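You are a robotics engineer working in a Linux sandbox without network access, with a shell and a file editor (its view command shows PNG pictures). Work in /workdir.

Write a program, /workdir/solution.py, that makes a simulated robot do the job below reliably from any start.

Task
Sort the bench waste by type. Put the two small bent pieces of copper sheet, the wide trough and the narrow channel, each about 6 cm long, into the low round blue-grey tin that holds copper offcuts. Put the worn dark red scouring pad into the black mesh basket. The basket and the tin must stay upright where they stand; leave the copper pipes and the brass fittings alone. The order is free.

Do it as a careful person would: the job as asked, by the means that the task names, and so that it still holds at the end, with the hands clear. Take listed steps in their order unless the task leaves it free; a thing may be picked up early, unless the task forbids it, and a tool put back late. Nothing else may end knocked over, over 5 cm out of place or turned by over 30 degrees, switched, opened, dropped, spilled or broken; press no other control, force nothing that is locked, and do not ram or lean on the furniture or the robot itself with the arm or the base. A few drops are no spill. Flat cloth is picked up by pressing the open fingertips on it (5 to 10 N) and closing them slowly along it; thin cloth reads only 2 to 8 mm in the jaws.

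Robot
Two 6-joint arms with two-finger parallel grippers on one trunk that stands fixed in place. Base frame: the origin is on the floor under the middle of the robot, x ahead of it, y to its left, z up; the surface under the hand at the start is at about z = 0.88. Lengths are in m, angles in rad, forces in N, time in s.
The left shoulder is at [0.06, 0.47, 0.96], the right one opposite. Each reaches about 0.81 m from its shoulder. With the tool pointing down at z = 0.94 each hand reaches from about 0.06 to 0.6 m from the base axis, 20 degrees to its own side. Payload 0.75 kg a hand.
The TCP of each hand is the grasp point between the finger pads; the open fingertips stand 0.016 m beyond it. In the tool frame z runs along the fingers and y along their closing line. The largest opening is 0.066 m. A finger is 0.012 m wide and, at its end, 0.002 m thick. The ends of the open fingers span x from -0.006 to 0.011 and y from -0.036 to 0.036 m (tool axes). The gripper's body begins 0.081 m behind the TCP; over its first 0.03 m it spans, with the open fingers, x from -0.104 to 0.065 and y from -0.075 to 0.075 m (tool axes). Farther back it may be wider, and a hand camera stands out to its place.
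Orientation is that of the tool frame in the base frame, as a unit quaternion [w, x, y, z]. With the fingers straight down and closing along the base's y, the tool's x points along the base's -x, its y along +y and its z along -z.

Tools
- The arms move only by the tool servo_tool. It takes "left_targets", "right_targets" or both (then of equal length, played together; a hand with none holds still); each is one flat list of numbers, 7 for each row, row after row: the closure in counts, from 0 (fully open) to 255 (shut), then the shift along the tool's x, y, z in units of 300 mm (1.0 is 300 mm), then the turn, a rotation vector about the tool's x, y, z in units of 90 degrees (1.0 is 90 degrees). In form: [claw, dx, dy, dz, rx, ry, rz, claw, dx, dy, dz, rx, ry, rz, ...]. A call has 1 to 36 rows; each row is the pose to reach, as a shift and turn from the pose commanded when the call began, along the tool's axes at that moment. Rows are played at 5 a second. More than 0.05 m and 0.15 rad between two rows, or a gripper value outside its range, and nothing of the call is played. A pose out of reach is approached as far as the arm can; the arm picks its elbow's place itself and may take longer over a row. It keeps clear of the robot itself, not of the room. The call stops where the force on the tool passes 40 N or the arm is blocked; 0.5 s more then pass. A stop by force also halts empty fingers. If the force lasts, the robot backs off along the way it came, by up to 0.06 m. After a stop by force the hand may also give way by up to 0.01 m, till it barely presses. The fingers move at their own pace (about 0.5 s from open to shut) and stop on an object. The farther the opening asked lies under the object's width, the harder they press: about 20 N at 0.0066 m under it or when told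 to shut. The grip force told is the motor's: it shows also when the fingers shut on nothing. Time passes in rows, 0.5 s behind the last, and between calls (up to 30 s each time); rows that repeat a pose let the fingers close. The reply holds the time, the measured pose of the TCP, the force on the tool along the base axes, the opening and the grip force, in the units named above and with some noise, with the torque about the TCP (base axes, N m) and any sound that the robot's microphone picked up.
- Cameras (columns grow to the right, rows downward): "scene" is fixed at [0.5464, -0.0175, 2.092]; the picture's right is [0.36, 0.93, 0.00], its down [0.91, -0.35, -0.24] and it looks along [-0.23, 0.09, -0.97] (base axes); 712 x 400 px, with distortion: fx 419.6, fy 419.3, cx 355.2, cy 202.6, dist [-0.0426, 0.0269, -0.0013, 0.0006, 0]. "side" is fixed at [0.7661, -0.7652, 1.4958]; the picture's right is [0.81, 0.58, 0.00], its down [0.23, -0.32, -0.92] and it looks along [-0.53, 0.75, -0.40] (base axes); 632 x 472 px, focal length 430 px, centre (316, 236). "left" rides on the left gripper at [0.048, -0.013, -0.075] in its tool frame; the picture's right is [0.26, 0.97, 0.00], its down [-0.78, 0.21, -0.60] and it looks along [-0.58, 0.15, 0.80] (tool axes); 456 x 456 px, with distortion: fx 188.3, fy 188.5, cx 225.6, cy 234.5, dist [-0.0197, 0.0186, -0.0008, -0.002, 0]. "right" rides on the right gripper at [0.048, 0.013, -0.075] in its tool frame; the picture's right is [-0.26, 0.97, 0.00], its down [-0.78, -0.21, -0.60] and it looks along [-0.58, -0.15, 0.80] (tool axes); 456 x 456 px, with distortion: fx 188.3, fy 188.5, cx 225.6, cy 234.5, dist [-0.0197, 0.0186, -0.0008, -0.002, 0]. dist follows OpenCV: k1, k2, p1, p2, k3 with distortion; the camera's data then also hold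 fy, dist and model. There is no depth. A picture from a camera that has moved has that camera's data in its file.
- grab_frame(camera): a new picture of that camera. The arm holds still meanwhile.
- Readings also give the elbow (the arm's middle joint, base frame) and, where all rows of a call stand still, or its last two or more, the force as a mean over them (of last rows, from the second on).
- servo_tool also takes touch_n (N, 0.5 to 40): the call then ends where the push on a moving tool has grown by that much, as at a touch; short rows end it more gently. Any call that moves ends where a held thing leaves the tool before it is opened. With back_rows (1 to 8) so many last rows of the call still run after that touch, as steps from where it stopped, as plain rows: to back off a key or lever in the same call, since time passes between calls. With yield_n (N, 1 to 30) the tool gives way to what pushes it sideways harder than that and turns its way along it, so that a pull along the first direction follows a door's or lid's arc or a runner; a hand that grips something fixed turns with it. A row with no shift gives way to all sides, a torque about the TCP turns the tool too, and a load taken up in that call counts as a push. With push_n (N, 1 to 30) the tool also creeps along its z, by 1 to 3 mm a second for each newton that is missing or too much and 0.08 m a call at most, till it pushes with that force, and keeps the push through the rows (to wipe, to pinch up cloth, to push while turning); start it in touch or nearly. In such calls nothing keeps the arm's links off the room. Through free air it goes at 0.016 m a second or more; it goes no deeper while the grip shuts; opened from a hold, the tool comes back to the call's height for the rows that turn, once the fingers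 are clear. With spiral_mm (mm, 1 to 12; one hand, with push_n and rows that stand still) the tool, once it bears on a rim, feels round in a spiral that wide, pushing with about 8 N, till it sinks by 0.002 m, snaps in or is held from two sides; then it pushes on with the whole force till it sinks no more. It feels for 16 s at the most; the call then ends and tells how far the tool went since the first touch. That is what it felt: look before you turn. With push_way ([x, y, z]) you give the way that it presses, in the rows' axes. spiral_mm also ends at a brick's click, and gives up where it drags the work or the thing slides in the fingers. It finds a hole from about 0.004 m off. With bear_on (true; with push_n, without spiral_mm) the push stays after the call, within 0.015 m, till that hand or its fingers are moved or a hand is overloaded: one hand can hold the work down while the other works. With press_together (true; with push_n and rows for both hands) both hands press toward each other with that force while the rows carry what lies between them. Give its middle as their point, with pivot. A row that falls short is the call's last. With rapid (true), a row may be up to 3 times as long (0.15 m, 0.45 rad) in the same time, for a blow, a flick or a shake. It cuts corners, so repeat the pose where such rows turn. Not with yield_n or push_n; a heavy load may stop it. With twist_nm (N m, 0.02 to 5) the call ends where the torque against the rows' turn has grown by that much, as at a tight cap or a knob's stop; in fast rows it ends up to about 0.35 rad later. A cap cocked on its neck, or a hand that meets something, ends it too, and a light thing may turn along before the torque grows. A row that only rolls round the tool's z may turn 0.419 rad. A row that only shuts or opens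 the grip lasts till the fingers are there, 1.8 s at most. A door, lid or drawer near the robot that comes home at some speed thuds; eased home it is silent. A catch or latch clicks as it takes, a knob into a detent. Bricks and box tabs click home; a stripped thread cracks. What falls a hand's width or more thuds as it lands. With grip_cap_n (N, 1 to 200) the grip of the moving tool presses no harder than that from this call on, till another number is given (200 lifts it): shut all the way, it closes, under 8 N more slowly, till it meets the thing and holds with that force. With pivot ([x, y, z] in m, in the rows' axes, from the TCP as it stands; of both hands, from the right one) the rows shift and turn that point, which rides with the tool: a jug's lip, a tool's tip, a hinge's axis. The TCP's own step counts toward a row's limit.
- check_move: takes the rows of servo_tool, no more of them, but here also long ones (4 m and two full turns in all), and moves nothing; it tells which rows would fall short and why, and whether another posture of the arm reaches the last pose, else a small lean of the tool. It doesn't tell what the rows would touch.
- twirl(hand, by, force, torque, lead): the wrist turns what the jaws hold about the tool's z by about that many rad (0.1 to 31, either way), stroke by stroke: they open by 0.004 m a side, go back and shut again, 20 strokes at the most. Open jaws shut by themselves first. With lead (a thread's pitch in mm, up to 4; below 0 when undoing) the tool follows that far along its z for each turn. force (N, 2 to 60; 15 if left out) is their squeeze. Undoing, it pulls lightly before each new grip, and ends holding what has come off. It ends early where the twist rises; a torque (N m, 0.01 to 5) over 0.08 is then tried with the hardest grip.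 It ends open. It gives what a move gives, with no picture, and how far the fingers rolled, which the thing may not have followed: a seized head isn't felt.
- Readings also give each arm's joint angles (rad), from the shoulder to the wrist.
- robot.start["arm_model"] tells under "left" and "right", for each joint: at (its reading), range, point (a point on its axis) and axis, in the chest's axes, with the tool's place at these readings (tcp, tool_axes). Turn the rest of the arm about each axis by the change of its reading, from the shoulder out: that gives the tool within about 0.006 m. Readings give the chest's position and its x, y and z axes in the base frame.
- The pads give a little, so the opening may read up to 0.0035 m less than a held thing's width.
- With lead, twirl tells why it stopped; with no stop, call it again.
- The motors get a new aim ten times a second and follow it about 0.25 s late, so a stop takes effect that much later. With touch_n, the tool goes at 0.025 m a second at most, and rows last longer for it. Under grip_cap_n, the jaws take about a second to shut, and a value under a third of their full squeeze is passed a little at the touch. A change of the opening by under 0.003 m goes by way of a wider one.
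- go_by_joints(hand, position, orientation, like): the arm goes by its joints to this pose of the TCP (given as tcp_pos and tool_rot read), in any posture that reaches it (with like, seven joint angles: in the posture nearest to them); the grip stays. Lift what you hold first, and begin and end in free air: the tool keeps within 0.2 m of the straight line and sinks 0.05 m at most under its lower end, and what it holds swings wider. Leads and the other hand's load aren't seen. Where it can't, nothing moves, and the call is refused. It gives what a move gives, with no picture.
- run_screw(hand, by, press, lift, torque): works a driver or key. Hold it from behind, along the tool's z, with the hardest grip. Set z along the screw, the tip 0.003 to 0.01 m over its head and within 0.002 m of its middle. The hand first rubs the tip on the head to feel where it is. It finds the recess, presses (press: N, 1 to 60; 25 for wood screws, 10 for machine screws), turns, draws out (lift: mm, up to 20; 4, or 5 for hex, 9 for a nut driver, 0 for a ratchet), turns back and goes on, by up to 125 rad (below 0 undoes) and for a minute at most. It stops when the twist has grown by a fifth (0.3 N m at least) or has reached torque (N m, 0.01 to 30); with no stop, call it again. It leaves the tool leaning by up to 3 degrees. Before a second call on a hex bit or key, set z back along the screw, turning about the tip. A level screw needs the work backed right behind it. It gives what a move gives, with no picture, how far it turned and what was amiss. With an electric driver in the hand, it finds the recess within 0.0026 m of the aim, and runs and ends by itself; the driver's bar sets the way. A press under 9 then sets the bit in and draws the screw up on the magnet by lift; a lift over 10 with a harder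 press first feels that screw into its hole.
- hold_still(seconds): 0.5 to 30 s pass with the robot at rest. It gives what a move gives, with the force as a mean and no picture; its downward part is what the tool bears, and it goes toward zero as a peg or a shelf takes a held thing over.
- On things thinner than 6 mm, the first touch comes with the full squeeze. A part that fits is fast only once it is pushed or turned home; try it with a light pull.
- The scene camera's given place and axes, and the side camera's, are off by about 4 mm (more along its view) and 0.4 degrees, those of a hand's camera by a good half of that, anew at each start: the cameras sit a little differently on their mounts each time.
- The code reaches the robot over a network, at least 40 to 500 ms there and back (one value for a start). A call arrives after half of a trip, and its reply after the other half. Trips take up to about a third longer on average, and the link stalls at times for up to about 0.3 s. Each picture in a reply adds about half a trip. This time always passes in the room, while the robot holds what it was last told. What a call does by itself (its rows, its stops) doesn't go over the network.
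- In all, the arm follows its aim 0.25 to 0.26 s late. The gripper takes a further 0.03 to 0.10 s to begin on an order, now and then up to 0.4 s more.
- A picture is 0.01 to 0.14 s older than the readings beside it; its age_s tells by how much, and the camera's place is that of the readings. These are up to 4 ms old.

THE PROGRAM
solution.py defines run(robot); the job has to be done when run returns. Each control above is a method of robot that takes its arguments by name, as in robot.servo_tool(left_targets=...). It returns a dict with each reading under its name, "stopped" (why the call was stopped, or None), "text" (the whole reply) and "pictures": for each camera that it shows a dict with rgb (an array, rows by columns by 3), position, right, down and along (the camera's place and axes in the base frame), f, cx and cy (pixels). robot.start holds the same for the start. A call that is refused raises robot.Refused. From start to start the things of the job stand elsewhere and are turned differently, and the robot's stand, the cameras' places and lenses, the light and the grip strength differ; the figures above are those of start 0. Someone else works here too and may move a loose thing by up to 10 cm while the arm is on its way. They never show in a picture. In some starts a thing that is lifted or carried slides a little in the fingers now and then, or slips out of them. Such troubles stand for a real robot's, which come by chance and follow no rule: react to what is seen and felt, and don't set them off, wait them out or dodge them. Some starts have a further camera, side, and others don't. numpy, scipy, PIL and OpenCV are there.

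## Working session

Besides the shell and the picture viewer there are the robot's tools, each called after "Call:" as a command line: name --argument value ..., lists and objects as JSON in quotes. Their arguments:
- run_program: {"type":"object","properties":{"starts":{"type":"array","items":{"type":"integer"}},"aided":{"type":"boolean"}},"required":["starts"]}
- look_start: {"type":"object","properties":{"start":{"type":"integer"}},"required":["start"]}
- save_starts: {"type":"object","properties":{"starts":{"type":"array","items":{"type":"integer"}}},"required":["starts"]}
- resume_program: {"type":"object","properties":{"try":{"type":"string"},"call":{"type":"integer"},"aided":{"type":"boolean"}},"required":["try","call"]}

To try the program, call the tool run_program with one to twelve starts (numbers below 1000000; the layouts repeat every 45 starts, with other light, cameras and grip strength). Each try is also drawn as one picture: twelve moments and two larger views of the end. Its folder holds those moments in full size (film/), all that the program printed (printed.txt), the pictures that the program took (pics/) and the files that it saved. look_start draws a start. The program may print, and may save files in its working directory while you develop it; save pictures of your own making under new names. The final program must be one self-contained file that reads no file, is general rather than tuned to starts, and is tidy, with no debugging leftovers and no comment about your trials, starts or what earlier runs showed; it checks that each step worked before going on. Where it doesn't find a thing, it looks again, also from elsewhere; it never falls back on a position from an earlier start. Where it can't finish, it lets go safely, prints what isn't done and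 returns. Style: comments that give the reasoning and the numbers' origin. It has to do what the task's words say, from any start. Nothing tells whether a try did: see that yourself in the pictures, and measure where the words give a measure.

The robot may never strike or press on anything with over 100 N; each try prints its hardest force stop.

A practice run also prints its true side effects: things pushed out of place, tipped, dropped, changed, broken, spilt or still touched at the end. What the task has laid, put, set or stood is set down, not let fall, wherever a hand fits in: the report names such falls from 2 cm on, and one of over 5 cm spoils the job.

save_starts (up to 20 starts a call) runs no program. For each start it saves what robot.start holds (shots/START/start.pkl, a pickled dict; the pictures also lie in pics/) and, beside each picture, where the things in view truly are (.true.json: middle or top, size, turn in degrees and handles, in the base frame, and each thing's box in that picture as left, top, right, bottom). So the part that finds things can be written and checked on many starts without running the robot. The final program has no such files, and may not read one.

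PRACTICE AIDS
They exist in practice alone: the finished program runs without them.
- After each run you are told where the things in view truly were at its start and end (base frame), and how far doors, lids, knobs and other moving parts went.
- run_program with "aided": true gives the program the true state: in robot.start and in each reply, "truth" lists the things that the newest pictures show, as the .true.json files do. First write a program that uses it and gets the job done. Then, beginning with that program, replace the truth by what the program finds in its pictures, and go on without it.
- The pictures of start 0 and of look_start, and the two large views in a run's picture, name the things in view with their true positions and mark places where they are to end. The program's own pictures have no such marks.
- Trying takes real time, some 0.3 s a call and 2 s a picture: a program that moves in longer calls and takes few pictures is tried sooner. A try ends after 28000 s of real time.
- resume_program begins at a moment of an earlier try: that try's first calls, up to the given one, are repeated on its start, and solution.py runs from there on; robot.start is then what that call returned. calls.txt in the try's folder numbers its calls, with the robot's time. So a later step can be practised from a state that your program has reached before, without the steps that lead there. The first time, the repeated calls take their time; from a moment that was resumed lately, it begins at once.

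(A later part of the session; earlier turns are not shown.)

```bash
cd /workdir; sed -n 1,420p dev/main.py
```

```text
"""Sort the bench waste: both bent copper pieces into the tin, the scouring pad into the basket.

The job is a loop: survey the bench from above with the arms out of the way, move one thing a
step toward its place, survey again. So a thing that slipped or was moved is simply found anew.
Only the right arm reaches into the tin and only the left into the basket; a thing which that
arm cannot grip where it lies is first slid over the bench under the fingertips.
Lengths are in m and angles in rad, in the base frame unless said otherwise.
"""
from copy import copy
from dataclasses import dataclass, replace

import cv2
import numpy as np
from scipy.spatial.transform import Rotation

UP = np.array([0.0, 0.0, 1.0])
BENCH = 0.88
RANDOM = np.random.default_rng(0)

# Measured sizes of the things: length, width and height.
SIZES = {"pad": (0.104, 0.072, 0.012), "trough": (0.056, 0.027, 0.010),
         "channel": (0.056, 0.015, 0.008)}
PIECES = ["trough", "channel"]
TIN_RADIUS, TIN_TOP = 0.042, BENCH + 0.045
OFFCUT_TOP = BENCH + 0.011
BASKET_FOOT, BASKET_RIM, BASKET_TOP = 0.105, 0.126, BENCH + 0.29
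MOVED = 0.028  # two views of a thing that differ by more show that it has been moved
CLUTTER_HEIGHT = 0.035  # the valves, the tallest things within reach besides tin and basket
PIPE_HEIGHT = 0.012


class Setback(Exception):
    """A step did not work; the bench is surveyed again."""


@dataclass
class Thing:
    name: str
    centre: np.ndarray  # on the bench's surface
    angle: float        # of its long side
    score: float = 1.0  # how well it matched in the picture, 1 at best
    neighbours: np.ndarray = None  # offsets of the metal that a hand's camera saw round it
    upside_down: bool = False      # a guess, since it looks the same either way up

    def beyond(self, points):
        """How far points lie outside its outline."""
        sides = (points - self.centre) @ level(self.angle + np.array([0, np.pi / 2])).T
        return (abs(sides) - np.array(SIZES[self.name][:2]) / 2).max(-1)


def ramp(value, low, high):
    return np.clip((value - low) / (high - low), 0.0, 1.0)


def level(angle):
    """Level unit vectors at these headings."""
    return np.stack([np.cos(angle), np.sin(angle), np.zeros_like(angle)], -1)


def apart(a, b):
    """Level distance."""
    return np.hypot(a[..., 0] - b[..., 0], a[..., 1] - b[..., 1])


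def combinations(*choices):
    return [grid.ravel() for grid in np.meshgrid(*choices, indexing="ij")]


# ---------------------------------------------------------------------------------- seeing

def project(picture, points):
    """Pixel columns and rows of points; -1 for those far outside the field of view."""
    ray = points - np.asarray(picture["position"])
    depth = np.maximum(ray @ picture["along"], 1e-6)
    x, y = ray @ picture["right"] / depth, ray @ picture["down"] / depth
    k1, k2, p1, p2, k3 = picture.get("dist", np.zeros(5))
    r2 = np.minimum(x * x + y * y, 3.0)  # beyond 60 degrees the lens model is void
    gain = 1 + k1 * r2 + k2 * r2 ** 2 + k3 * r2 ** 3
    u = x * gain + 2 * p1 * x * y + p2 * (r2 + 2 * x * x)
    v = y * gain + 2 * p2 * x * y + p1 * (r2 + 2 * y * y)
    column = np.where(r2 < 3.0, picture["f"] * u + picture["cx"], -1)
    row = np.where(r2 < 3.0, picture.get("fy", picture["f"]) * v + picture["cy"], -1)
    return column.astype(np.float32), row.astype(np.float32)


def tints(rgb):
    """Warmth (log red/blue), redness (log red/green) and brightness.

    Ratios hardly change with the light; the 8 counts added calm the grain in dark places.
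    """
    log = np.log(rgb.astype(np.float32) + 8)
    return log[..., 0] - log[..., 2], log[..., 0] - log[..., 1], rgb.max(-1).astype(np.float32)


def colour_cast(rgb):
    """The warmth and redness of grey in this picture; casts range from -0.15 to 0.3.

    The robot is dark grey and fills most of any picture's darkest fifth. Its shadows catch the
    bench's blue, though, so they only hint at a warm cast; then all that is as grey is taken.
    """
    warmth, redness, light = tints(rgb[::3, ::3])
    darkest = light <= np.percentile(light, 20)
    cast = np.maximum([np.median(warmth[darkest]), np.median(redness[darkest])], 0)
    for _ in range(2):
        grey = (abs(warmth - cast[0]) < 0.2) & (abs(redness - cast[1]) < 0.13) & (light < 125)
        if grey.any():
            cast = np.maximum([np.median(warmth[grey]), np.median(redness[grey])], -0.15)
    return cast


class View:
    """A picture redrawn to scale on a plane, with maps (0 to 1) of what each cell looks like.

    With the colour cast taken out, the blue bench has a warmth of -0.2 (in a sheen) to -0.7,
    grey has 0 and copper 0.2 to 0.45. Copper's redness is under 0.35, the pad's over 0.6.
    """

    def __init__(self, picture, middle, half, step, axes=np.eye(3)):
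        self.step = step
        u, v = self.cells(half)
        self.points = middle + u[..., None] * axes[:, 0] + v[..., None] * axes[:, 1]
        image = np.ascontiguousarray(picture["rgb"])
        column, row = project(picture, self.points)
        self.seen = ((column >= 0) & (column <= image.shape[1] - 1)
                     & (row >= 0) & (row <= image.shape[0] - 1))
        warmth, redness, self.light = tints(cv2.remap(image, column, row, cv2.INTER_LINEAR))
        # Overexposed, copper loses its red at 255 and turns cream, while a sheen stays white.
        burnt = ramp(self.light, 240, 252) * ramp(warmth, 0.0, 0.04) * self.seen
        cast = colour_cast(image)
        warmth, redness = warmth - cast[0], redness - cast[1]

        # The sheen varies over the bench, so each cell is compared with the blue around it.
        blue = self.seen & (warmth < -0.15)
        weight = self.blur(blue, 0.04) + 0.01
        bench_warmth = (self.blur(warmth * blue, 0.04) - 0.004) / weight
        shade = self.light * weight / (self.blur(self.light * blue, 0.04) + 1.5)
        self.foreign = np.where(self.seen, np.maximum(ramp(1 - warmth / bench_warmth, 0.25, 0.7),
                                                      1 - ramp(shade, 0.25, 0.4)), 1.0)
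        self.red = ramp(redness, 0.35, 0.55) * self.seen
        self.warm = (ramp(warmth, 0.0, 0.14) * ramp(redness, 0.02, 0.1) * ramp(self.light, 25, 45)
                     * self.seen)
        self.copper = (np.maximum(self.warm * ramp(shade, 0.45, 0.75), burnt)
                       * (1 - ramp(redness, 0.42, 0.55)))
        self.dark = (self.foreign * (1 - ramp(warmth, 0.1, 0.2)) * (1 - ramp(shade, 0.7, 0.9))
                     * self.seen)

    def bench_top(self):
        """1 within the outline of the largest blue patch, whatever lies on it, else 0."""
        _, labels, stats, _ = cv2.connectedComponentsWithStats(np.uint8(self.foreign < 0.3))
        top = np.zeros(labels.shape, np.uint8)
        if len(stats) > 1:
            largest = np.uint8(labels == 1 + np.argmax(stats[1:, cv2.CC_STAT_AREA]))
            cv2.fillConvexPoly(top, cv2.convexHull(cv2.findNonZero(largest)), 1)
        return top

    def cells(self, half):
        rows, columns = np.ceil(np.broadcast_to(half, 2) / self.step)
        return np.mgrid[-rows:rows + 1, -columns:columns + 1] * self.step

    def blur(self, values, sigma):
        return cv2.GaussianBlur(values.astype(np.float32), (0, 0), sigma / self.step)

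    @staticmethod
    def mean(values, stencil):
        """The mean of the values under the stencil, for every place of the stencil."""
        padded = np.pad(values.astype(np.float32), len(stencil) // 2, "edge")
        return cv2.matchTemplate(padded, np.float32(stencil / stencil.sum()), cv2.TM_CCORR)

    def fit(self, inside, outside, depth, a, b):
        """How well a shape is filled with `inside` while a 1 cm band round it lacks `outside`.

        depth is the distance beyond its outline; a and b tell its four sides apart. The worst
        side counts extra, so that the end of a handle or a plate's corner does not pass.
        """
        band = (depth > 0.002) & (depth < 0.012)
        sides = [self.mean(outside, band & side) for side in (a > abs(b), -a > abs(b),
                                                              b > abs(a), -b > abs(a))]
        filled = self.mean(inside, ramp(-depth, -self.step / 2, self.step / 2))
        return filled - 0.6 * np.mean(sides, 0) - 0.4 * np.max(sides, 0)

    def discs(self, inside, outside, radius):
        u, v = self.cells(radius + 0.012)
        return self.fit(inside, outside, np.hypot(u, v) - radius, u, v)

    def rectangles(self, inside, outside, name, angles):
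        """For every cell, the best score of that thing's outline and the angle it has then."""
        length, width = SIZES[name][:2]
        u, v = self.cells(np.hypot(length, width) / 2 + 0.017)
        scores = []
        for angle in angles:
            a, b = u * np.cos(angle) + v * np.sin(angle), v * np.cos(angle) - u * np.sin(angle)
            depth = np.maximum(abs(a) - length / 2, abs(b) - width / 2)
            scores.append(self.fit(inside, outside, depth, a / length, b / width))
        return np.max(scores, 0), angles[np.argmax(scores, 0)]

    def peak(self, score, allowed=True):
        """The best cell; the blur finds the middle of a flat top."""
        smooth = np.where(allowed, self.blur(score, 0.002), -np.inf)
        return np.unravel_index(np.argmax(smooth), smooth.shape)

    def on_bench(self, cell):
        return np.append(self.points[cell][:2], BENCH)

    def pieces(self, allowed, outside):
        """The two best matches of a copper piece, the better one first."""
        inside = np.minimum(self.foreign * self.seen, 2 * self.blur(self.copper, 0.003))
        angles = np.radians(np.arange(0, 180, 10 if self.step > 0.002 else 5))
        fits = {name: self.rectangles(inside, outside, name, angles) for name in PIECES}
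        things = []
        for _ in PIECES:
            matches = []
            for name, (score, angle) in fits.items():
                cell = self.peak(score, allowed)
                matches.append(Thing(name, self.on_bench(cell), angle[cell], score[cell]))
            things.append(max(matches, key=lambda thing: thing.score))
            allowed = allowed & (things[-1].beyond(self.points) > 0.008)
        return things

    def neighbours(self, piece):
        """Offsets from a piece of the other copper and brass within 0.05 m.

        Seen aslant, its own patch, with any white glint in it, spreads up to 0.016 m past its
        outline; a patch that spreads farther takes in something that touches it.
        """
        beyond, metal = piece.beyond(self.points), self.blur(self.warm, 0.0015) > 0.35
        _, labels = cv2.connectedComponents(np.uint8(metal | (self.light > 235)))
        own = metal & np.isin(labels, labels[beyond < 0])
        if (beyond[own] > 0.022).any():
            own &= beyond < 0.006
        return self.points[metal & ~own & (beyond < 0.05)] - piece.centre

    def pads(self, allowed):
        """The red patch most like the pad in size and squareness, in a list of one or none."""
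        things = []
        for outline in cv2.findContours(np.uint8(self.blur(self.red, 0.002) > 0.6),
                                        cv2.RETR_EXTERNAL, cv2.CHAIN_APPROX_SIMPLE)[0]:
            box = cv2.boxPoints(cv2.minAreaRect(outline))[:, ::-1]  # as rows and columns
            cell = tuple(np.clip(np.rint(box.mean(0)).astype(int), 0, np.array(allowed.shape) - 1))
            short, long = sorted(np.diff(box[:3], axis=0) * self.step, key=np.linalg.norm)
            size = np.linalg.norm([long, short], axis=1) + self.step
            if allowed[cell] and size[1] > 0.03:
                filled = cv2.contourArea(outline) * self.step ** 2 / size.prod()
                score = filled * (1 - 0.6 * abs(np.log(size / SIZES["pad"][:2])).sum())
                angle = np.arctan2(long[1], long[0])
                things.append(Thing("pad", self.on_bench(cell), angle, score))
        return sorted(things, key=lambda thing: thing.score)[-1:]


def whole_bench(picture, height):
    """All that the two arms can reach, in cells about as fine as the overhead camera's pixels."""
    return View(picture, np.array([0.48, 0.05, height]), (0.36, 0.7), 0.0025)


def find_basket(picture, last=None):
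    """The mesh is hard to see, but its floor is a dark disc and its rim a thin dark ring.

    Either alone can be faint; together they score over 0.45, and anything else under 0.25.
    Given its last place, the basket is taken to be there still unless another fits clearly better.
    """
    foot, rim = [whole_bench(picture, height) if last is None
                 else View(picture, np.append(last[:2], height), 0.27, 0.0025)
                 for height in (BENCH + 0.017, BASKET_TOP)]
    disc = foot.discs(np.maximum(foot.dark, foot.red), foot.foreign, BASKET_FOOT + 0.003)
    lines = ramp(cv2.morphologyEx(np.log(rim.light + 8), cv2.MORPH_BLACKHAT, np.ones((7, 7))),
                 0.07, 0.3)
    off = abs(np.hypot(*rim.cells(BASKET_RIM + 0.016)) - BASKET_RIM)
    ring = rim.mean(lines, off < 0.003) - rim.mean(lines, abs(off - 0.011) < 0.003)
    score = (disc + cv2.dilate(ring, np.ones((3, 3)))) / 2
    if last is None:
        cell = foot.peak(score)
    else:
        cell = foot.peak(score, apart(foot.points, last) < 0.125)
        if score[cell] < max(score[apart(foot.points, last) < 0.012].max() + 0.08, 0.25):
            return last, score[cell]
    return foot.on_bench(cell), score[cell]


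def find_tin(picture):
    """From afar the tin is a grey disc with some copper in it."""
    view = whole_bench(picture, TIN_TOP)
    offcuts = view.mean(view.copper, np.hypot(*view.cells(TIN_RADIUS)) < 0.8 * TIN_RADIUS)
    foreign = view.foreign * view.bench_top()  # it may stand at the very edge
    score = view.discs(foreign * (1 - view.red) * view.seen, foreign, TIN_RADIUS)
    score -= 0.3 * (1 - ramp(offcuts, 0.0, 0.05))
    cell = view.peak(score)
    return view.on_bench(cell), score[cell]


def tin_below(picture, tin, tip):
    """From the hand over it, the tin is a grey disc with a dark inner wall on the blue bench.

    The fingers fill the picture below their tips; that part and all copper are left out.
    """
    view = View(picture, tin + (TIN_TOP - BENCH) * UP, 0.16, 0.0015)
    clear = ((project(picture, view.points)[1] < project(picture, tip)[1])
             * view.seen * (1 - view.copper))
    depth = np.hypot(*view.cells(TIN_RADIUS + 0.01)) - TIN_RADIUS

    def share(values, stencil):
        return view.mean(values * clear, stencil) / np.maximum(view.mean(clear, stencil), 0.4)

    score = (share(view.dark, abs(depth + 0.006) < 0.003) + share(view.foreign, depth < 0)
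             + share(2 - view.dark - view.foreign, abs(depth - 0.006) < 0.004)) / 2 - 1
    # The tin scores over 0.65, bare bench under 0.35, but other things nearby up to 0.78.
    score -= 0.35 * ramp(apart(view.points, tin), MOVED, MOVED + 0.005)
    cell = view.peak(score)
    return view.on_bench(cell), score[cell]


def near_corner(picture, pad, near):
    """The pad, shifted so that its corner by that point lies just where the picture has it.

    From low down its far parts are too foreshortened to fit the whole outline.
    """
    inward = level(pad.angle + np.array([0, np.pi / 2]))
    inward *= np.sign(inward @ (pad.centre - near))[:, None]
    corner = pad.centre - np.array(SIZES["pad"][:2]) / 2 @ inward
    view = View(picture, corner, 0.06, 0.001)
    cells = (view.points[view.blur(view.red, 0.001) > 0.4] - corner) @ inward.T
    cells = cells[cells.max(1) < 0.035]
    if len(cells) < 300:  # a quarter of what the corner fills
        raise Setback("the pad's corner is not where it was")
    return replace(pad, centre=pad.centre + (np.percentile(cells, 2, axis=0) - 0.001) @ inward)


def in_hand(picture, tip, tool):
    """Whether copper or red shows at the fingertips, and how far to their side its middle is."""
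    view = View(picture, tip, 0.03, 0.001, tool)
    x, y = view.cells(0.03)
    across = view.warm * (abs(x - 0.004) < 0.008)
    # The fingers hide half of this disc; a held thing fills 0.13 of it or more.
    filled = np.maximum(view.warm, view.red)[np.hypot(x - 0.006, y) < 0.016].mean()
    return filled > 0.1, (across * y).sum() / (across.sum() + 1)


# ------------------------------------------------------------------------- the arms' geometry
# From robot.start["arm_model"]. Joint angles q: waist, shoulder, elbow, forearm roll, wrist
# pitch, wrist roll. All functions take whole arrays of postures.

SHOULDERS = {"left": np.array([0.06, 0.47, 0.96]), "right": np.array([0.06, -0.47, 0.96])}
UPPER_ARM, FOREARM, HAND = 0.30585, 0.3, 0.19974  # the last from the wrist to the TCP
UPPER_ARM_BEND = 0.19595
JOINT_LOW = np.array([-3.05, -1.82, 0.035, -3.05, 0.1, -3.05])  # wrist pitch 0 is singular
JOINT_HIGH = np.array([3.05, 1.22, 3.1, 3.05, 2.2, 3.05])
WRIST_TO_TOOL = np.array([[0.0, 0, 1], [0, 1, 0], [-1, 0, 0]])
TIP = np.array([0.0025, 0.0, 0.016])  # the middle between the fingertips, in tool axes
FULL_GAP = 0.066


def turn(axis, angle):
    """Rotation matrices about x, y or z (axis 0, 1, 2)."""
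    i, j = (axis + 1) % 3, (axis + 2) % 3
    matrix = np.zeros(np.shape(angle) + (3, 3))
    matrix[..., axis, axis] = 1
    matrix[..., i, i] = matrix[..., j, j] = np.cos(angle)
    matrix[..., j, i], matrix[..., i, j] = np.sin(angle), -np.sin(angle)
    return matrix


def tool_axes(heading, tilt):
    """Fingers leaning from straight down toward the heading, closing on a level line across it."""
    return turn(2, heading) @ turn(1, -np.asarray(tilt)) @ np.diag([-1.0, 1.0, -1.0])


def bearing(hand, point):
    return np.arctan2(point[..., 1] - SHOULDERS[hand][1], point[..., 0] - SHOULDERS[hand][0])


def links(hand, q):
    """Elbow, wrist and TCP, and the axes of the forearm and of the tool."""
    waist = turn(2, q[..., 0])
    elbow = SHOULDERS[hand] + UPPER_ARM * (waist @ turn(1, q[..., 1] + UPPER_ARM_BEND))[..., 2]
    forearm = waist @ turn(1, q[..., 1] + q[..., 2] - np.pi / 2)
    wrist = elbow + FOREARM * forearm[..., 0]
    tool = forearm @ turn(0, q[..., 3]) @ turn(1, q[..., 4]) @ turn(0, q[..., 5]) @ WRIST_TO_TOOL
    return elbow, wrist, wrist + HAND * tool[..., 2], forearm, tool


def tool_pose(hand, q):
    _, _, tcp, _, tool = links(hand, q)
    return tcp, tool


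def tip_at(hand, q):
    tcp, tool = tool_pose(hand, q)
    return tcp + tool @ TIP


def posture(hand, tip, tool):
    """The elbow-up joint angles that put the fingertips there; NaN where out of reach."""
    x, y, z = np.moveaxis(tip - tool @ (TIP + HAND * UP) - SHOULDERS[hand], -1, 0)
    span = np.sqrt(x * x + y * y + z * z)
    with np.errstate(invalid="ignore"):
        rise = np.arccos((UPPER_ARM ** 2 + span ** 2 - FOREARM ** 2) / (2 * UPPER_ARM * span))
        bend = np.arccos((span ** 2 - UPPER_ARM ** 2 - FOREARM ** 2) / (2 * UPPER_ARM * FOREARM))
    waist = np.arctan2(y, x)
    lean = np.pi / 2 - np.arcsin(z / span) - rise
    forearm = turn(2, waist) @ turn(1, lean + bend - np.pi / 2)
    w = np.swapaxes(forearm, -1, -2) @ tool @ WRIST_TO_TOOL.T
    return np.stack([waist, lean - UPPER_ARM_BEND, bend + UPPER_ARM_BEND,
                     np.arctan2(w[..., 1, 0], -w[..., 2, 0]),
                     np.arccos(np.clip(w[..., 0, 0], -1, 1)),
                     np.arctan2(w[..., 0, 1], w[..., 0, 2])], -1)


def effort(q, other):
    """The distance between postures, each joint weighted by how far it swings the arm."""
    return np.linalg.norm((q - other) * [1.0, 1.0, 0.7, 0.3, 0.4, 0.2], axis=-1)


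def raised(hand, q, height):
    """The posture lifted by the shoulder alone.

    The other joints then rest in their friction, so the hand comes down where it went up.
    """
    return q - np.eye(6)[1] * height / apart(tool_pose(hand, q)[0], SHOULDERS[hand])


def overlooking(hand, q, height):
    """The posture raised for a look at where its fingertips were.
```

```bash
cd /workdir; sed -n 420,900p dev/main.py
```

```text
    """The posture raised for a look at where its fingertips were.

    Leaning by over 25 degrees, the hand's camera would look past that place, so the hand first
    rights itself about the wrist.
    """
    _, wrist, _, _, tool = links(hand, q)
    excess = max(np.arccos(-tool[2, 2]) - np.radians(25), 0) * (tool[2, 0] < 0)
    righted = tool @ turn(1, excess)
    tip = wrist + righted @ (TIP + HAND * UP)
    return raised(hand, posture(hand, tip, righted), height + (tip_at(hand, q) - tip)[2])


def parked(hand, outward=0.45):
    """Leaning back with the fingertips over the basket's height, out of the camera's way."""
    return np.array([outward if hand == "left" else -outward, -0.6, 1.6, 0.0, 1.55, 0.0])


# The arm as balls (x, y, z, radius), close enough together that the rim cannot pass between.
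FOREARM_BALLS = np.array([(x, y, 0, 0.024) for x in (0, 0.04) for y in (-0.023, 0.023)]
                         + [(x, 0, 0, 0.016) for x in (0.08, 0.11, 0.14, 0.17)]
                         + [(x, 0, 0, 0.026) for x in (0.2, 0.225, 0.25, 0.275, 0.3)])
GRIPPER_BALLS = np.array(
    [(0, 0, z, 0.032) for z in (-0.18, -0.155, -0.13)]
    + [(x, y, z, 0) for x in (-0.025, 0.025) for y in (-0.075, -0.05, 0.05, 0.075)
       for z in (-0.081, -0.111)]                                            # the fingers' rail
    + [(x, y, z, 0) for x in (-0.104, -0.08, -0.055) for y in (-0.021, 0.021)
       for z in (-0.09, -0.115, -0.14)]                                      # the bracket
    + [(x, y, z, 0) for x, z in ((0.065, -0.081), (0.045, -0.07)) for y in (-0.026, 0.026)])
# Each finger is a pyramid that widens by 0.3 (x, both ways) and 0.4 (outward) of its height.
FINGER_BALLS = np.array([(TIP[0] + x, side * y, TIP[2] - h, 0) for h in (0, 0.015, 0.035, 0.06)
                         for x, y in ((-0.006 - 0.3 * h, 1e-4), (0.006 + 0.3 * h, 1e-4),
                                      (0, 0.002 + 0.4 * h)) for side in (-1, 1)])
# Bunched in the jaws, the pad sticks out up to 0.07 m, most of it away from the camera.
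PAD_BALLS = np.array(
    [(x, side * y, TIP[2] + z, 0.006) for side in (-1, 1)
     for x, y, z in ((-0.055, 0.01, 0.045), (-0.015, 0.04, 0.065), (0.045, 0.035, 0))])


# -------------------------------------------------------------------------------- planning
# Every choice is the cheapest of many candidates. Costs are 0 when easy and 1 at the limit.

def tight(clearance, least, ample):
    return np.maximum((ample - clearance) / (ample - least), 0) ** 3


class Room:
    """What the arms must keep clear of, from one overhead picture."""

    def __init__(self, picture, tried):
        self.tried = tried  # postures in which a hand has come down before
        self.basket = self.tin = None
        self.things = []
        self.picture = picture
        self.camera = np.asarray(picture["position"])
        self.view = whole_bench(picture, BENCH + 0.006)
        self.inland = self.margin(self.view.bench_top())  # the distance from the bench's edge
        self.free = self.inland                           # and from clutter as well
        self.heights = np.zeros_like(self.inland)
        self.corner = self.view.points[0, 0]

    def margin(self, region):
        return cv2.distanceTransform(np.uint8(region), cv2.DIST_L2, 5) * self.view.step

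    def as_seen(self, thing, seen):
        """The room where a hand has it, given one thing as seen from overhead and from that hand.

        The two views differ by up to 0.02 m, for the thing's neighbours just as for the thing.
        """
        room, shift = copy(self), seen.centre - thing.centre
        if np.linalg.norm(shift) < MOVED:
            room.basket, room.tin, room.corner = shift + [self.basket, self.tin, self.corner]
        if seen.neighbours is not None:  # from overhead a thin pipe hardly shows
            metal = np.zeros_like(self.heights)
            metal[room.cells(seen.centre + seen.neighbours)] = PIPE_HEIGHT
            room.heights = np.maximum(self.heights, cv2.dilate(metal, np.ones((3, 3))))
        return room

    def tin_differs(self, earlier):
        """Whether something has come into the tin since that earlier survey.

        A piece changes the brightness of 6 cm2 or more by a tenth; the grain stays under that.
        """
        change = self.view.blur(np.log((self.view.light + 8) / (earlier.view.light + 8)), 0.002)
        inside = change[apart(self.view.points, self.tin) < TIN_RADIUS] - np.median(change)
        return (abs(inside) > 0.1).sum() * self.view.step ** 2 > 0.0002

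    def focus(self, target):
        """Maps the height of whatever else lies on the bench, 6 mm wider than it is seen."""
        points = self.view.points
        clutter = (self.view.foreign > 0.6) & (self.inland > 0.01)
        clutter &= apart(points, self.tin) > TIN_RADIUS + 0.02
        for share in np.linspace(0, 1, 7):  # the basket leans away from the camera in the map
            height = share * (BASKET_TOP - BENCH)
            scale = (self.camera[2] - BENCH) / (self.camera[2] - BENCH - height)
            radius = BASKET_FOOT + share * (BASKET_RIM - BASKET_FOOT) + 0.015
            middle = self.camera + scale * (self.basket - self.camera)
            clutter &= apart(points, middle) > scale * radius
        clutter = cv2.morphologyEx(np.uint8(clutter), cv2.MORPH_OPEN, np.ones((2, 2)))
        heights = CLUTTER_HEIGHT * clutter
        for thing in self.things:
            heights[thing.beyond(points) < 0.01] = 0
        self.free = np.minimum(self.inland, self.margin(heights == 0))
        for thing in self.things:
            if thing is not target:
                heights[thing.beyond(points) < 0] = SIZES[thing.name][2]
        self.heights = cv2.dilate(heights, cv2.getStructuringElement(cv2.MORPH_ELLIPSE, (5, 5)))

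    def cells(self, points):
        cell = np.rint((points[..., :2] - self.corner[:2]) / self.view.step).astype(int)
        return tuple(np.moveaxis(np.clip(cell, 0, np.array(self.heights.shape) - 1), -1, 0))

    def at(self, chart, points):
        return chart[self.cells(points)]

    def staleness(self, q):
        """A thing that is still where a hand came down calls for another way of coming down."""
        return sum(0.15 * np.exp(-(np.nan_to_num(effort(q, old)) / 0.12) ** 2)
                   for old in self.tried)

    def strain(self, hand, q, gap, airborne=False, load=None, in_basket=False):
        """The cost of postures: nearness to things, to the joints' ends and to full stretch."""
        cost = np.full(q.shape[:-1], np.inf)
        valid = ((q > JOINT_LOW) & (q < JOINT_HIGH)).all(-1)
        gap, q = np.broadcast_to(gap, cost.shape)[valid], q[valid]
        elbow, wrist, tcp, forearm, tool = links(hand, q)
        shoulder = SHOULDERS[hand]

        def placed(balls, origin, axes):
            return origin[:, None] + balls[:, :3] @ np.swapaxes(axes, 1, 2)

        fingers = placed(FINGER_BALLS, tcp, tool) + (
            np.sign(FINGER_BALLS[:, 1:2]) * (tool[:, None, :, 1] * gap[:, None, None] / 2))
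        upper_arm = shoulder + np.array([[0.6], [0.75], [0.9]]) * (elbow - shoulder)[:, None]
        parts = [(placed(GRIPPER_BALLS, tcp, tool), GRIPPER_BALLS[:, 3]),
                 (placed(FOREARM_BALLS, elbow, forearm), FOREARM_BALLS[:, 3]),
                 (upper_arm, [0.035] * 3), (fingers, FINGER_BALLS[:, 3])]
        if load == "pad":  # it may also swing down in the grip
            parts += [(placed(PAD_BALLS, tcp, tool), PAD_BALLS[:, 3]),
                      (tcp[:, None] - 0.1 * UP, [0])]
        points = np.concatenate([part for part, _ in parts], 1).astype(np.float32)
        radii = np.concatenate([part for _, part in parts]).astype(np.float32)
        z = points[..., 2]

        wall = apart(points, self.basket) - (
            BASKET_FOOT + (BASKET_RIM - BASKET_FOOT) * ramp(z, BENCH, BASKET_TOP))
        if in_basket:
            wall = abs(wall)
        wall, above = wall - 0.004, z - BASKET_TOP  # the rim's tube is 8 mm thick
        basket = outside_corner(wall, above) - radii
        if not in_basket:  # a brush low down cannot tip it, so there a gap of 0 is the limit
            basket += np.maximum(0.05 - basket, 0) * 0.24 * (1 - ramp(z, BENCH + 0.05, BENCH + 0.2))
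        tin = outside_corner(apart(points, self.tin) - TIN_RADIUS, z - TIN_TOP) - radii
        underside = z - radii - BENCH
        heights = self.at(self.heights, points)
        # The hand may truly lean 0.1 rad from its reading, which is 0.01 m at its body; the
        # wrist is 0.015 m off. Near full stretch (0.606 m) friction reads as a stopping force.
        # A far reach can only miss, so it does not rule a posture out as soon as the rest.
        reach = (tight(underside[:, :len(GRIPPER_BALLS)].min(1), 0.008, 0.025)
                 + tight(-np.linalg.norm(wrist - shoulder, axis=1), -0.594, -0.54))
        total = (tight(basket.min(1), 0.012, 0.05) + tight(tin.min(1), 0.006, 0.03)
                 + np.minimum(reach, 0.6 + 0.3 * reach)
                 + tight(np.minimum(q - JOINT_LOW, JOINT_HIGH - q).min(1), 0.03, 0.25)
                 # On the waist's axis the wrist would leave the waist's angle undefined.
                 + tight(((wrist - shoulder) * level(q[:, 0])).sum(1), 0.07, 0.13)
                 + tight(np.linalg.norm(tcp - shoulder, axis=1), 0.15, 0.22)
                 # Clutter's height is a guess and a light touch does no harm: it never forbids.
                 + 0.5 * ramp(np.where(heights > 0, heights - underside, -1).max(1), -0.003, 0.012))
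        if airborne:
            total += tight(fingers[..., 2].min(1) - BENCH, 0.01, 0.06)
        if load:  # should it slip, it is to land on the bench, and a piece not among the pipes
            margin = self.inland if load == "pad" else self.free
            total += 0.3 * (1 - ramp(self.at(margin, tcp + 0.04 * tool[..., 2]), 0, 0.1))
        cost[valid] = total
        return cost


def outside_corner(beside, above):
    """Signed distance from an upright cylinder, given those from its wall and its top."""
    return (np.hypot(np.maximum(beside, 0), np.maximum(above, 0))
            + np.minimum(np.maximum(beside, above), 0))


def plan_route(room, hand, start, goal, gap, load):
    """Postures to pass through: straight on if that is free, else two bred by trial and error."""
    def strains(vias):
        ends = np.ones((len(vias), 1, 1))
        knots = np.concatenate([ends * start, vias, ends * goal], 1)
        share = np.linspace(0, 1, 14)[:, None]
        q = knots[:, :-1, None] * (1 - share) + knots[:, 1:, None] * share
        return (np.minimum(room.strain(hand, q, gap, airborne=True, load=load), 500),
                effort(knots[:, 1:], knots[:, :-1]))

    straight = start + np.array([[1 / 3], [2 / 3]]) * (goal - start)
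    strain = strains(straight[None])[0].ravel()
    unavoidable = max(strain[0], strain[-1])
    if strain.max() < unavoidable + 0.05:
        return [goal]
    tucked = np.array([start, goal])
    tucked[:, [1, 2, 4]] = parked(hand)[[1, 2, 4]]
    lifted = np.array([raised(hand, start, 0.25), raised(hand, goal, 0.25)])
    waist_last = np.array([np.append(start[0], goal[1:]), goal])
    best = np.array([straight, tucked, lifted, (tucked + lifted) / 2,
                     waist_last, (waist_last + straight) / 2])
    for spread in (0.4, 0.3, 0.2, 0.15, 0.1, 0.05):
        vias = np.concatenate([best, RANDOM.normal(np.resize(best, (60, 2, 6)), spread)])
        strain, lengths = strains(vias)
        order = np.argsort((lengths * (1 + 6 * strain.mean(2))).sum(1) + 3 * strain.max((1, 2)))
        best = vias[order[:6]]
    if strain[order[0]].max() > max(unavoidable, 1) + 0.5:
        raise Setback(f"no clear way for the {hand} arm")
    return [*best[0], goal]


@dataclass
class Touch:
    """Where a hand is to come down: to grip a thing, or to slide it along a way."""
    hand: str
    cost: float
    q: np.ndarray
    gap: float
    side: int = 0  # in a grip of the pad, which way along the tool's y the outer finger lies
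    way: np.ndarray = None


def carrier(name):
    return "left" if name == "pad" else "right"


def touching(hand, point, heading, tilt):
    """The posture in which the fingers meet that point.

    Leaning, the 12 mm wide fingertips meet things with their lower edge, short of their middle.
    """
    lean = np.sin(tilt)[..., None]
    return posture(hand, point + 0.006 * abs(lean) * UP + 0.01 * lean * level(heading),
                   tool_axes(heading, tilt))


def grips(room, thing, centres, angles):
    """Cost, posture, opening and side of the ways to grip a thing, for each of these places."""
    hand, (length, width, _) = carrier(thing.name), SIZES[thing.name]
    if thing.name == "pad":
        # The pad is wider than the jaws, and fingers on top of it only skid. So one finger
        # stands 0.016 m beside an edge and the other on top. They stay 0.022 m from the near end,
        # so that the rest hangs down to the basket's floor, which the hand cannot reach.
        edge, side, skew, tilt = combinations(np.arange(4), [-1, 1], np.radians([-12, 0, 12]),
                                              np.radians([20, 30, 38, 45, 50]))
        outward = angles[:, None] + edge * np.pi / 2
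        forward = outward - side * np.pi / 2
        across, along = np.where(edge % 2, [[width], [length]], [[length], [width]])[..., None] / 2
        beside = (centres[:, None] + (across + 0.016) * level(outward)
                  - (along - 0.022) * level(forward))
        heading, gap = forward + skew, np.full(skew.shape, FULL_GAP)
        inward = -side[:, None] * level(heading + np.pi / 2)
        tips = beside + FULL_GAP / 2 * inward
        cost = 0.1 * (skew / np.radians(12)) ** 2 + 0.3 * abs(np.radians(42) - tilt)
        # The hand ends up by the inner finger, and needs room there too.
        shut = room.strain(hand, touching(hand, beside + 0.06 * inward, heading, tilt), 0.01)
    else:
        # Leaning lengthens the reach. Across its width, a piece met askew turns into the jaws;
        # its ends leave only 5 mm to each open finger, so they are met square on.
        swings = np.radians([*range(-40, 41, 10)] + [90] * thing.upside_down)
        flip, swing, tilt = combinations([0, np.pi], swings,
                                         np.radians([-35, -25, -12, 0, 12, 22, 30, 37, 44, 50]))
        ends = swing > np.pi / 4
        heading, skew = angles[:, None] + flip + swing, swing * ~ends
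        tips = centres[:, None] + np.zeros((len(skew), 1))
        # The two pieces can be taken for each other, so the jaws open for the wider one.
        span = np.where(ends, length, SIZES["trough"][1])
        gap = np.minimum(span / np.cos(skew) + 0.012 * abs(np.tan(skew)) + 0.024, FULL_GAP)
        cost = (0.5 * abs(skew / np.radians(40)) ** 2.5 + 0.12 * tilt ** 2 + 0.05 * (tilt < 0)
                + 0.8 * (ends != thing.upside_down))
        side, shut = np.zeros(len(skew), int), 0
    q = touching(hand, tips, heading, tilt)
    strain = np.maximum(room.strain(hand, q, gap), shut)
    # Whatever else lies between the open fingers would be taken along.
    between = tips[..., None, :] + (np.linspace(-0.5, 0.5, 9)[:, None] * gap[:, None, None]
                                    * level(heading + np.pi / 2)[..., None, :])
    strain += 0.6 * (room.at(room.heights, between) > 0).any(-1)
    return cost + strain + tight(room.at(room.inland, tips), 0.005, 0.05), q, gap, side


def choose(room, cost, q, near):
    """The index and cost of the best of these postures to come down in; infinite if none will do.

    With near, the hand is already there: postures close to it are preferred, and the limit is a
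    little wider, so that a small correction does not overturn the plan.
    """
    cost = np.where(cost < (1.3 if near is None else 1.6), cost + room.staleness(q), np.inf)
    bias = 0 if near is None else 0.5 * np.nan_to_num(effort(q, near))
    best = np.unravel_index(np.argmin(cost + bias), cost.shape)
    return best, cost[best]


def plan_grip(room, thing, near):
    costs, q, gap, side = grips(room, thing, thing.centre[None], np.array([thing.angle]))
    best, cost = choose(room, costs[0], q[0], near)
    return Touch(carrier(thing.name), cost, q[0][best], gap[best], side[best])


def plan_slide(room, thing, hands, near):
    """The best way to slide a thing to where its carrier grips it easily.

    Two fingertips on the pad also turn it; a piece under the shut tips keeps its angle.
    """
    length, width, height = SIZES[thing.name]
    pad = thing.name == "pad"
    steps = np.arange(-0.3, 0.301, 0.025)
    dx, dy, twist = combinations(steps, steps, np.radians([-40, -20, 0, 20, 40] if pad else [0]))
    moves = np.stack([dx, dy, 0 * dx], -1)
    share = np.linspace(0, 1, 13)
    centres = thing.centre + moves[:, None] * share[:, None]
    a, b = combinations(np.linspace(-0.5, 0.5, 5) * length, np.linspace(-0.5, 0.5, 3) * width)
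    outline = centres[:, :, None] + np.stack([a, b, 0 * a], -1) @ turn(
        2, -thing.angle - twist[:, None] * share)
    blocked = ((room.at(room.heights, outline) > 0) | (room.at(room.inland, outline) == 0)
               | (apart(outline, room.tin) < TIN_RADIUS + 0.012)
               | (apart(outline, room.basket) < BASKET_FOOT + 0.015)).sum(2)
    cost = (0.2 + 0.6 * np.hypot(dx, dy) + 0.05 * abs(twist)
            + 0.15 * (blocked.max(1) - blocked[:, 0] + blocked[:, -1])
            + 0.15 * (1 - ramp(room.at(room.inland, centres[:, -1]), 0.03, 0.12)))
    free = np.flatnonzero((cost < 0.8) & (np.hypot(dx, dy) > 0.01))
    gripping = grips(room, thing, centres[free, -1], thing.angle + twist[free])[0]
    cost = cost[free] + gripping.min(1)
    goals, cost = free[np.argsort(cost)[:120]], np.sort(cost)[:120]

    # Pressed near its leading edge a piece would roll away, so the fingers go 6 mm farther back,
    # and leaning ones up to 12 mm, so that their slanting underside hooks it. At the very end of
    # their reach they lean all the way and make do with less.
    back = -moves[goals, None, None] / np.hypot(dx, dy)[goals, None, None, None]
    swing, kind = combinations(np.radians(np.arange(-75, 76, 25)), np.arange(8))
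    tilt, short = np.radians([0, 20, 33, 43, 50, 55, 55, 55])[kind], 0.008 * np.maximum(kind - 5, 0)
    offset = height * UP if pad else (0.006 + 0.008 * np.sin(tilt) - short)[:, None, None] * back
    gap = 0.035 if pad else 0.003
    best = Touch(hands[0], np.inf, None, gap)
    for hand in hands if len(goals) else []:
        heading = bearing(hand, thing.centre) + swing[:, None] + twist[goals, None, None] * share
        ways = touching(hand, centres[goals, None] + offset, heading, tilt[:, None])
        strain = room.strain(hand, ways[:, :, ::4], gap).max(2)
        smooth = (abs(np.diff(ways, axis=2)) < 0.5).all((2, 3))  # else a joint would wrap round
        totals = np.where(smooth & (strain < 1.3),
                          cost[:, None] + 0.4 * strain + 0.03 * tilt + 5 * short, np.inf)
        choice, total = choose(room, totals, ways[:, :, 0], near)
        if total < best.cost:
            best = Touch(hand, total, ways[choice][0], gap, way=ways[choice])
    return best


def plan_touch(room, thing, earlier=None):
    """A grip if that is easy, else the cheaper of a grip and a slide.

    A hand that is on its way keeps to a slide, and to a grip unless that has become much worse.
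    """
    hands, near, loyalty = ([earlier.hand], earlier.q, 0.3) if earlier else ([*SHOULDERS], None, 0)
    if earlier and earlier.way is not None:
        return plan_slide(room, thing, hands, near)
    grip = plan_grip(room, thing, near)
    if grip.cost < 0.3 + loyalty:
        return grip
    slide = plan_slide(room, thing, hands, near)
    return slide if slide.cost + loyalty < grip.cost else grip


def plan_descent(room, hand):
    """Postures from over the basket down into it, as deep as is safe and useful.

    Over the rim the hand can only lean far outward, and it has to right itself while the
    forearm comes down over the rim. For each height, dynamic programming picks the fingertips'
    offset from the middle and their tilt.
    """
    heading = bearing(hand, room.basket)
    offset, tilt = combinations(np.arange(-0.07, 0.051, 0.01), np.radians(np.arange(-20, 76, 5)))
    heights = np.append(np.arange(BASKET_TOP + 0.13, 1.03, -0.02), np.arange(1.025, 0.97, -0.01))
    tips = room.basket + offset[:, None] * level(heading) + (heights - BENCH)[:, None, None] * UP
    q = posture(hand, tips, tool_axes(heading, tilt))
    strain = room.strain(hand, q, 0.01, load="pad", in_basket=True)
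    change = ((offset - offset[:, None]) / 0.025) ** 2 + ((tilt - tilt[:, None]) / 0.2) ** 2
    ways, totals = np.arange(len(tilt))[:, None], strain[0] ** 2
    deepest = None
    for row in range(1, len(heights)):
        onward = totals + np.where(change < 1.5, 0.02 * change, np.inf)
        ways = np.column_stack([ways[onward.argmin(1)], np.arange(len(tilt))])
        totals = onward.min(1) + strain[row] ** 2
        way = np.arange(row + 1), ways[np.argmin(totals + 0.3 * tilt ** 2)]
        # The pad hangs 0.07 m down. Tight places are accepted only to get it well under the rim.
        if heights[row] < BASKET_TOP and strain[way].max() < (1.2 if heights[row] > 1.06 else 0.6):
            deepest = q[way]
    if deepest is None:
        raise Setback("the hand does not fit into the basket")
    return deepest


# ---------------------------------------------------------------------------------- moving

class Stopped(Setback):
    """The robot ended a move early."""


def reachable(postures):
    if not np.isfinite(postures).all():
        raise Stopped("out of reach")
    return np.array(postures)


def subdivide(hand, knots, step):
    """Postures along the knots, within that step and 0.1 rad of each other at the tool."""
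    path = []
    for before, q in zip(reachable(knots), knots[1:]):
        tcp, tool = tool_pose(hand, np.linspace(before, q, 9))
        angles = Rotation.from_matrix(np.swapaxes(tool[:-1], 1, 2) @ tool[1:]).magnitude()
        shifts = np.linalg.norm(np.diff(tcp, axis=0), axis=1)
        size = 8 * max(shifts.max() / step, angles.max() / 0.1)
        path += list(np.linspace(before, q, max(1, int(np.ceil(size))) + 1)[1:])
    return path


class Arm:
    """One arm, steered by its joints with their friction allowed for.

    A joint moves only once its aim leads it by enough to overcome its friction, so every move
    adds that lead in the joint's direction of travel.
    """

    def __init__(self, robot, hand):
        self.robot, self.hand = robot, hand
        self.opening = FULL_GAP
        self.read(robot.start)
        self.aim = self.q.copy()

    def read(self, reply):
        # The third of the seven readings is a dummy; the left arm's are mirrored.
        mirror = -1 if self.hand == "left" else 1
        angles = np.delete(reply[f"{self.hand}_joint angles"], 2)
        self.q = angles * [mirror, 1, 1, mirror, 1, mirror]
        self.tool = Rotation.from_quat(np.roll(reply[f"{self.hand}_tool_rot"], -1)).as_matrix()
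        self.tip = np.array(reply[f"{self.hand}_tcp_pos"]) + self.tool @ TIP
        self.gap = reply[f"{self.hand}_finger_gap"]

    def look(self):
        return self.robot.grab_frame(camera=self.hand)["pictures"][self.hand]

    def holds(self):
        """The pad's edge and the trough's side can read under 1 mm; then the camera tells."""
        return self.gap > 0.004 or in_hand(self.look(), self.tip, self.tool)[0]

    def leads(self, q):
        """The measured leads for turning down and up; the shoulder's grows with its load."""
        load = np.array([apart(point, SHOULDERS[self.hand]) for point in links(self.hand, q)[:3]])
        return (-np.array([0.003, 0.002 + load @ [0.049, 0.048, 0.02], 0.013, 0.004, 0.011, 0.005]),
                np.array([0.003, 0.002, 0.010, 0.004, 0.004, 0.005]))

    def send(self, aims, openings, press=0):
        """One servo call through these aims of the joints and openings of the jaws."""
        origin, axes = tool_pose(self.hand, self.aim)
        options = {"push_n": press, "push_way": (-UP @ axes).tolist()} if press else {}
        tcp, tool = tool_pose(self.hand, reachable(aims))
        rows = np.column_stack([np.rint(255 * (1 - np.clip(openings, 0, FULL_GAP) / FULL_GAP)),
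                                (tcp - origin) @ axes / 0.3,
                                Rotation.from_matrix(axes.T @ tool).as_rotvec() / (np.pi / 2)])
        options[f"{self.hand}_targets"] = rows.ravel().tolist()
        try:
            reply = self.robot.servo_tool(**options)
        except self.robot.Refused as refusal:
            raise Stopped(f"move refused: {refusal}")
        self.read(reply)
        self.aim, self.opening = np.array(aims[-1]), openings[-1]
        if reply["stopped"] or "out of reach" in reply["text"]:
            self.aim = self.q.copy()  # the robot now holds the place it has got to
            raise Stopped(reply["stopped"] or "out of reach")

    def follow(self, knots, step=0.035, opening=None, press=0):
        """Moves through the postures, bearing down with so many newtons meanwhile."""
        opening = self.opening if opening is None else opening
        start = before = self.q
        lead, aims = self.aim - self.q, [self.aim]
        for q in subdivide(self.hand, [self.q, *knots], step):
            down, up = self.leads(q)
            # The lead swings over within the first 0.006 rad of a joint's travel.
            share = 1 - np.exp(-abs(q - before) / 0.006)
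            lead = lead + share * (np.where(q > before, up, down) - lead)
            aims.append(q + lead)
```

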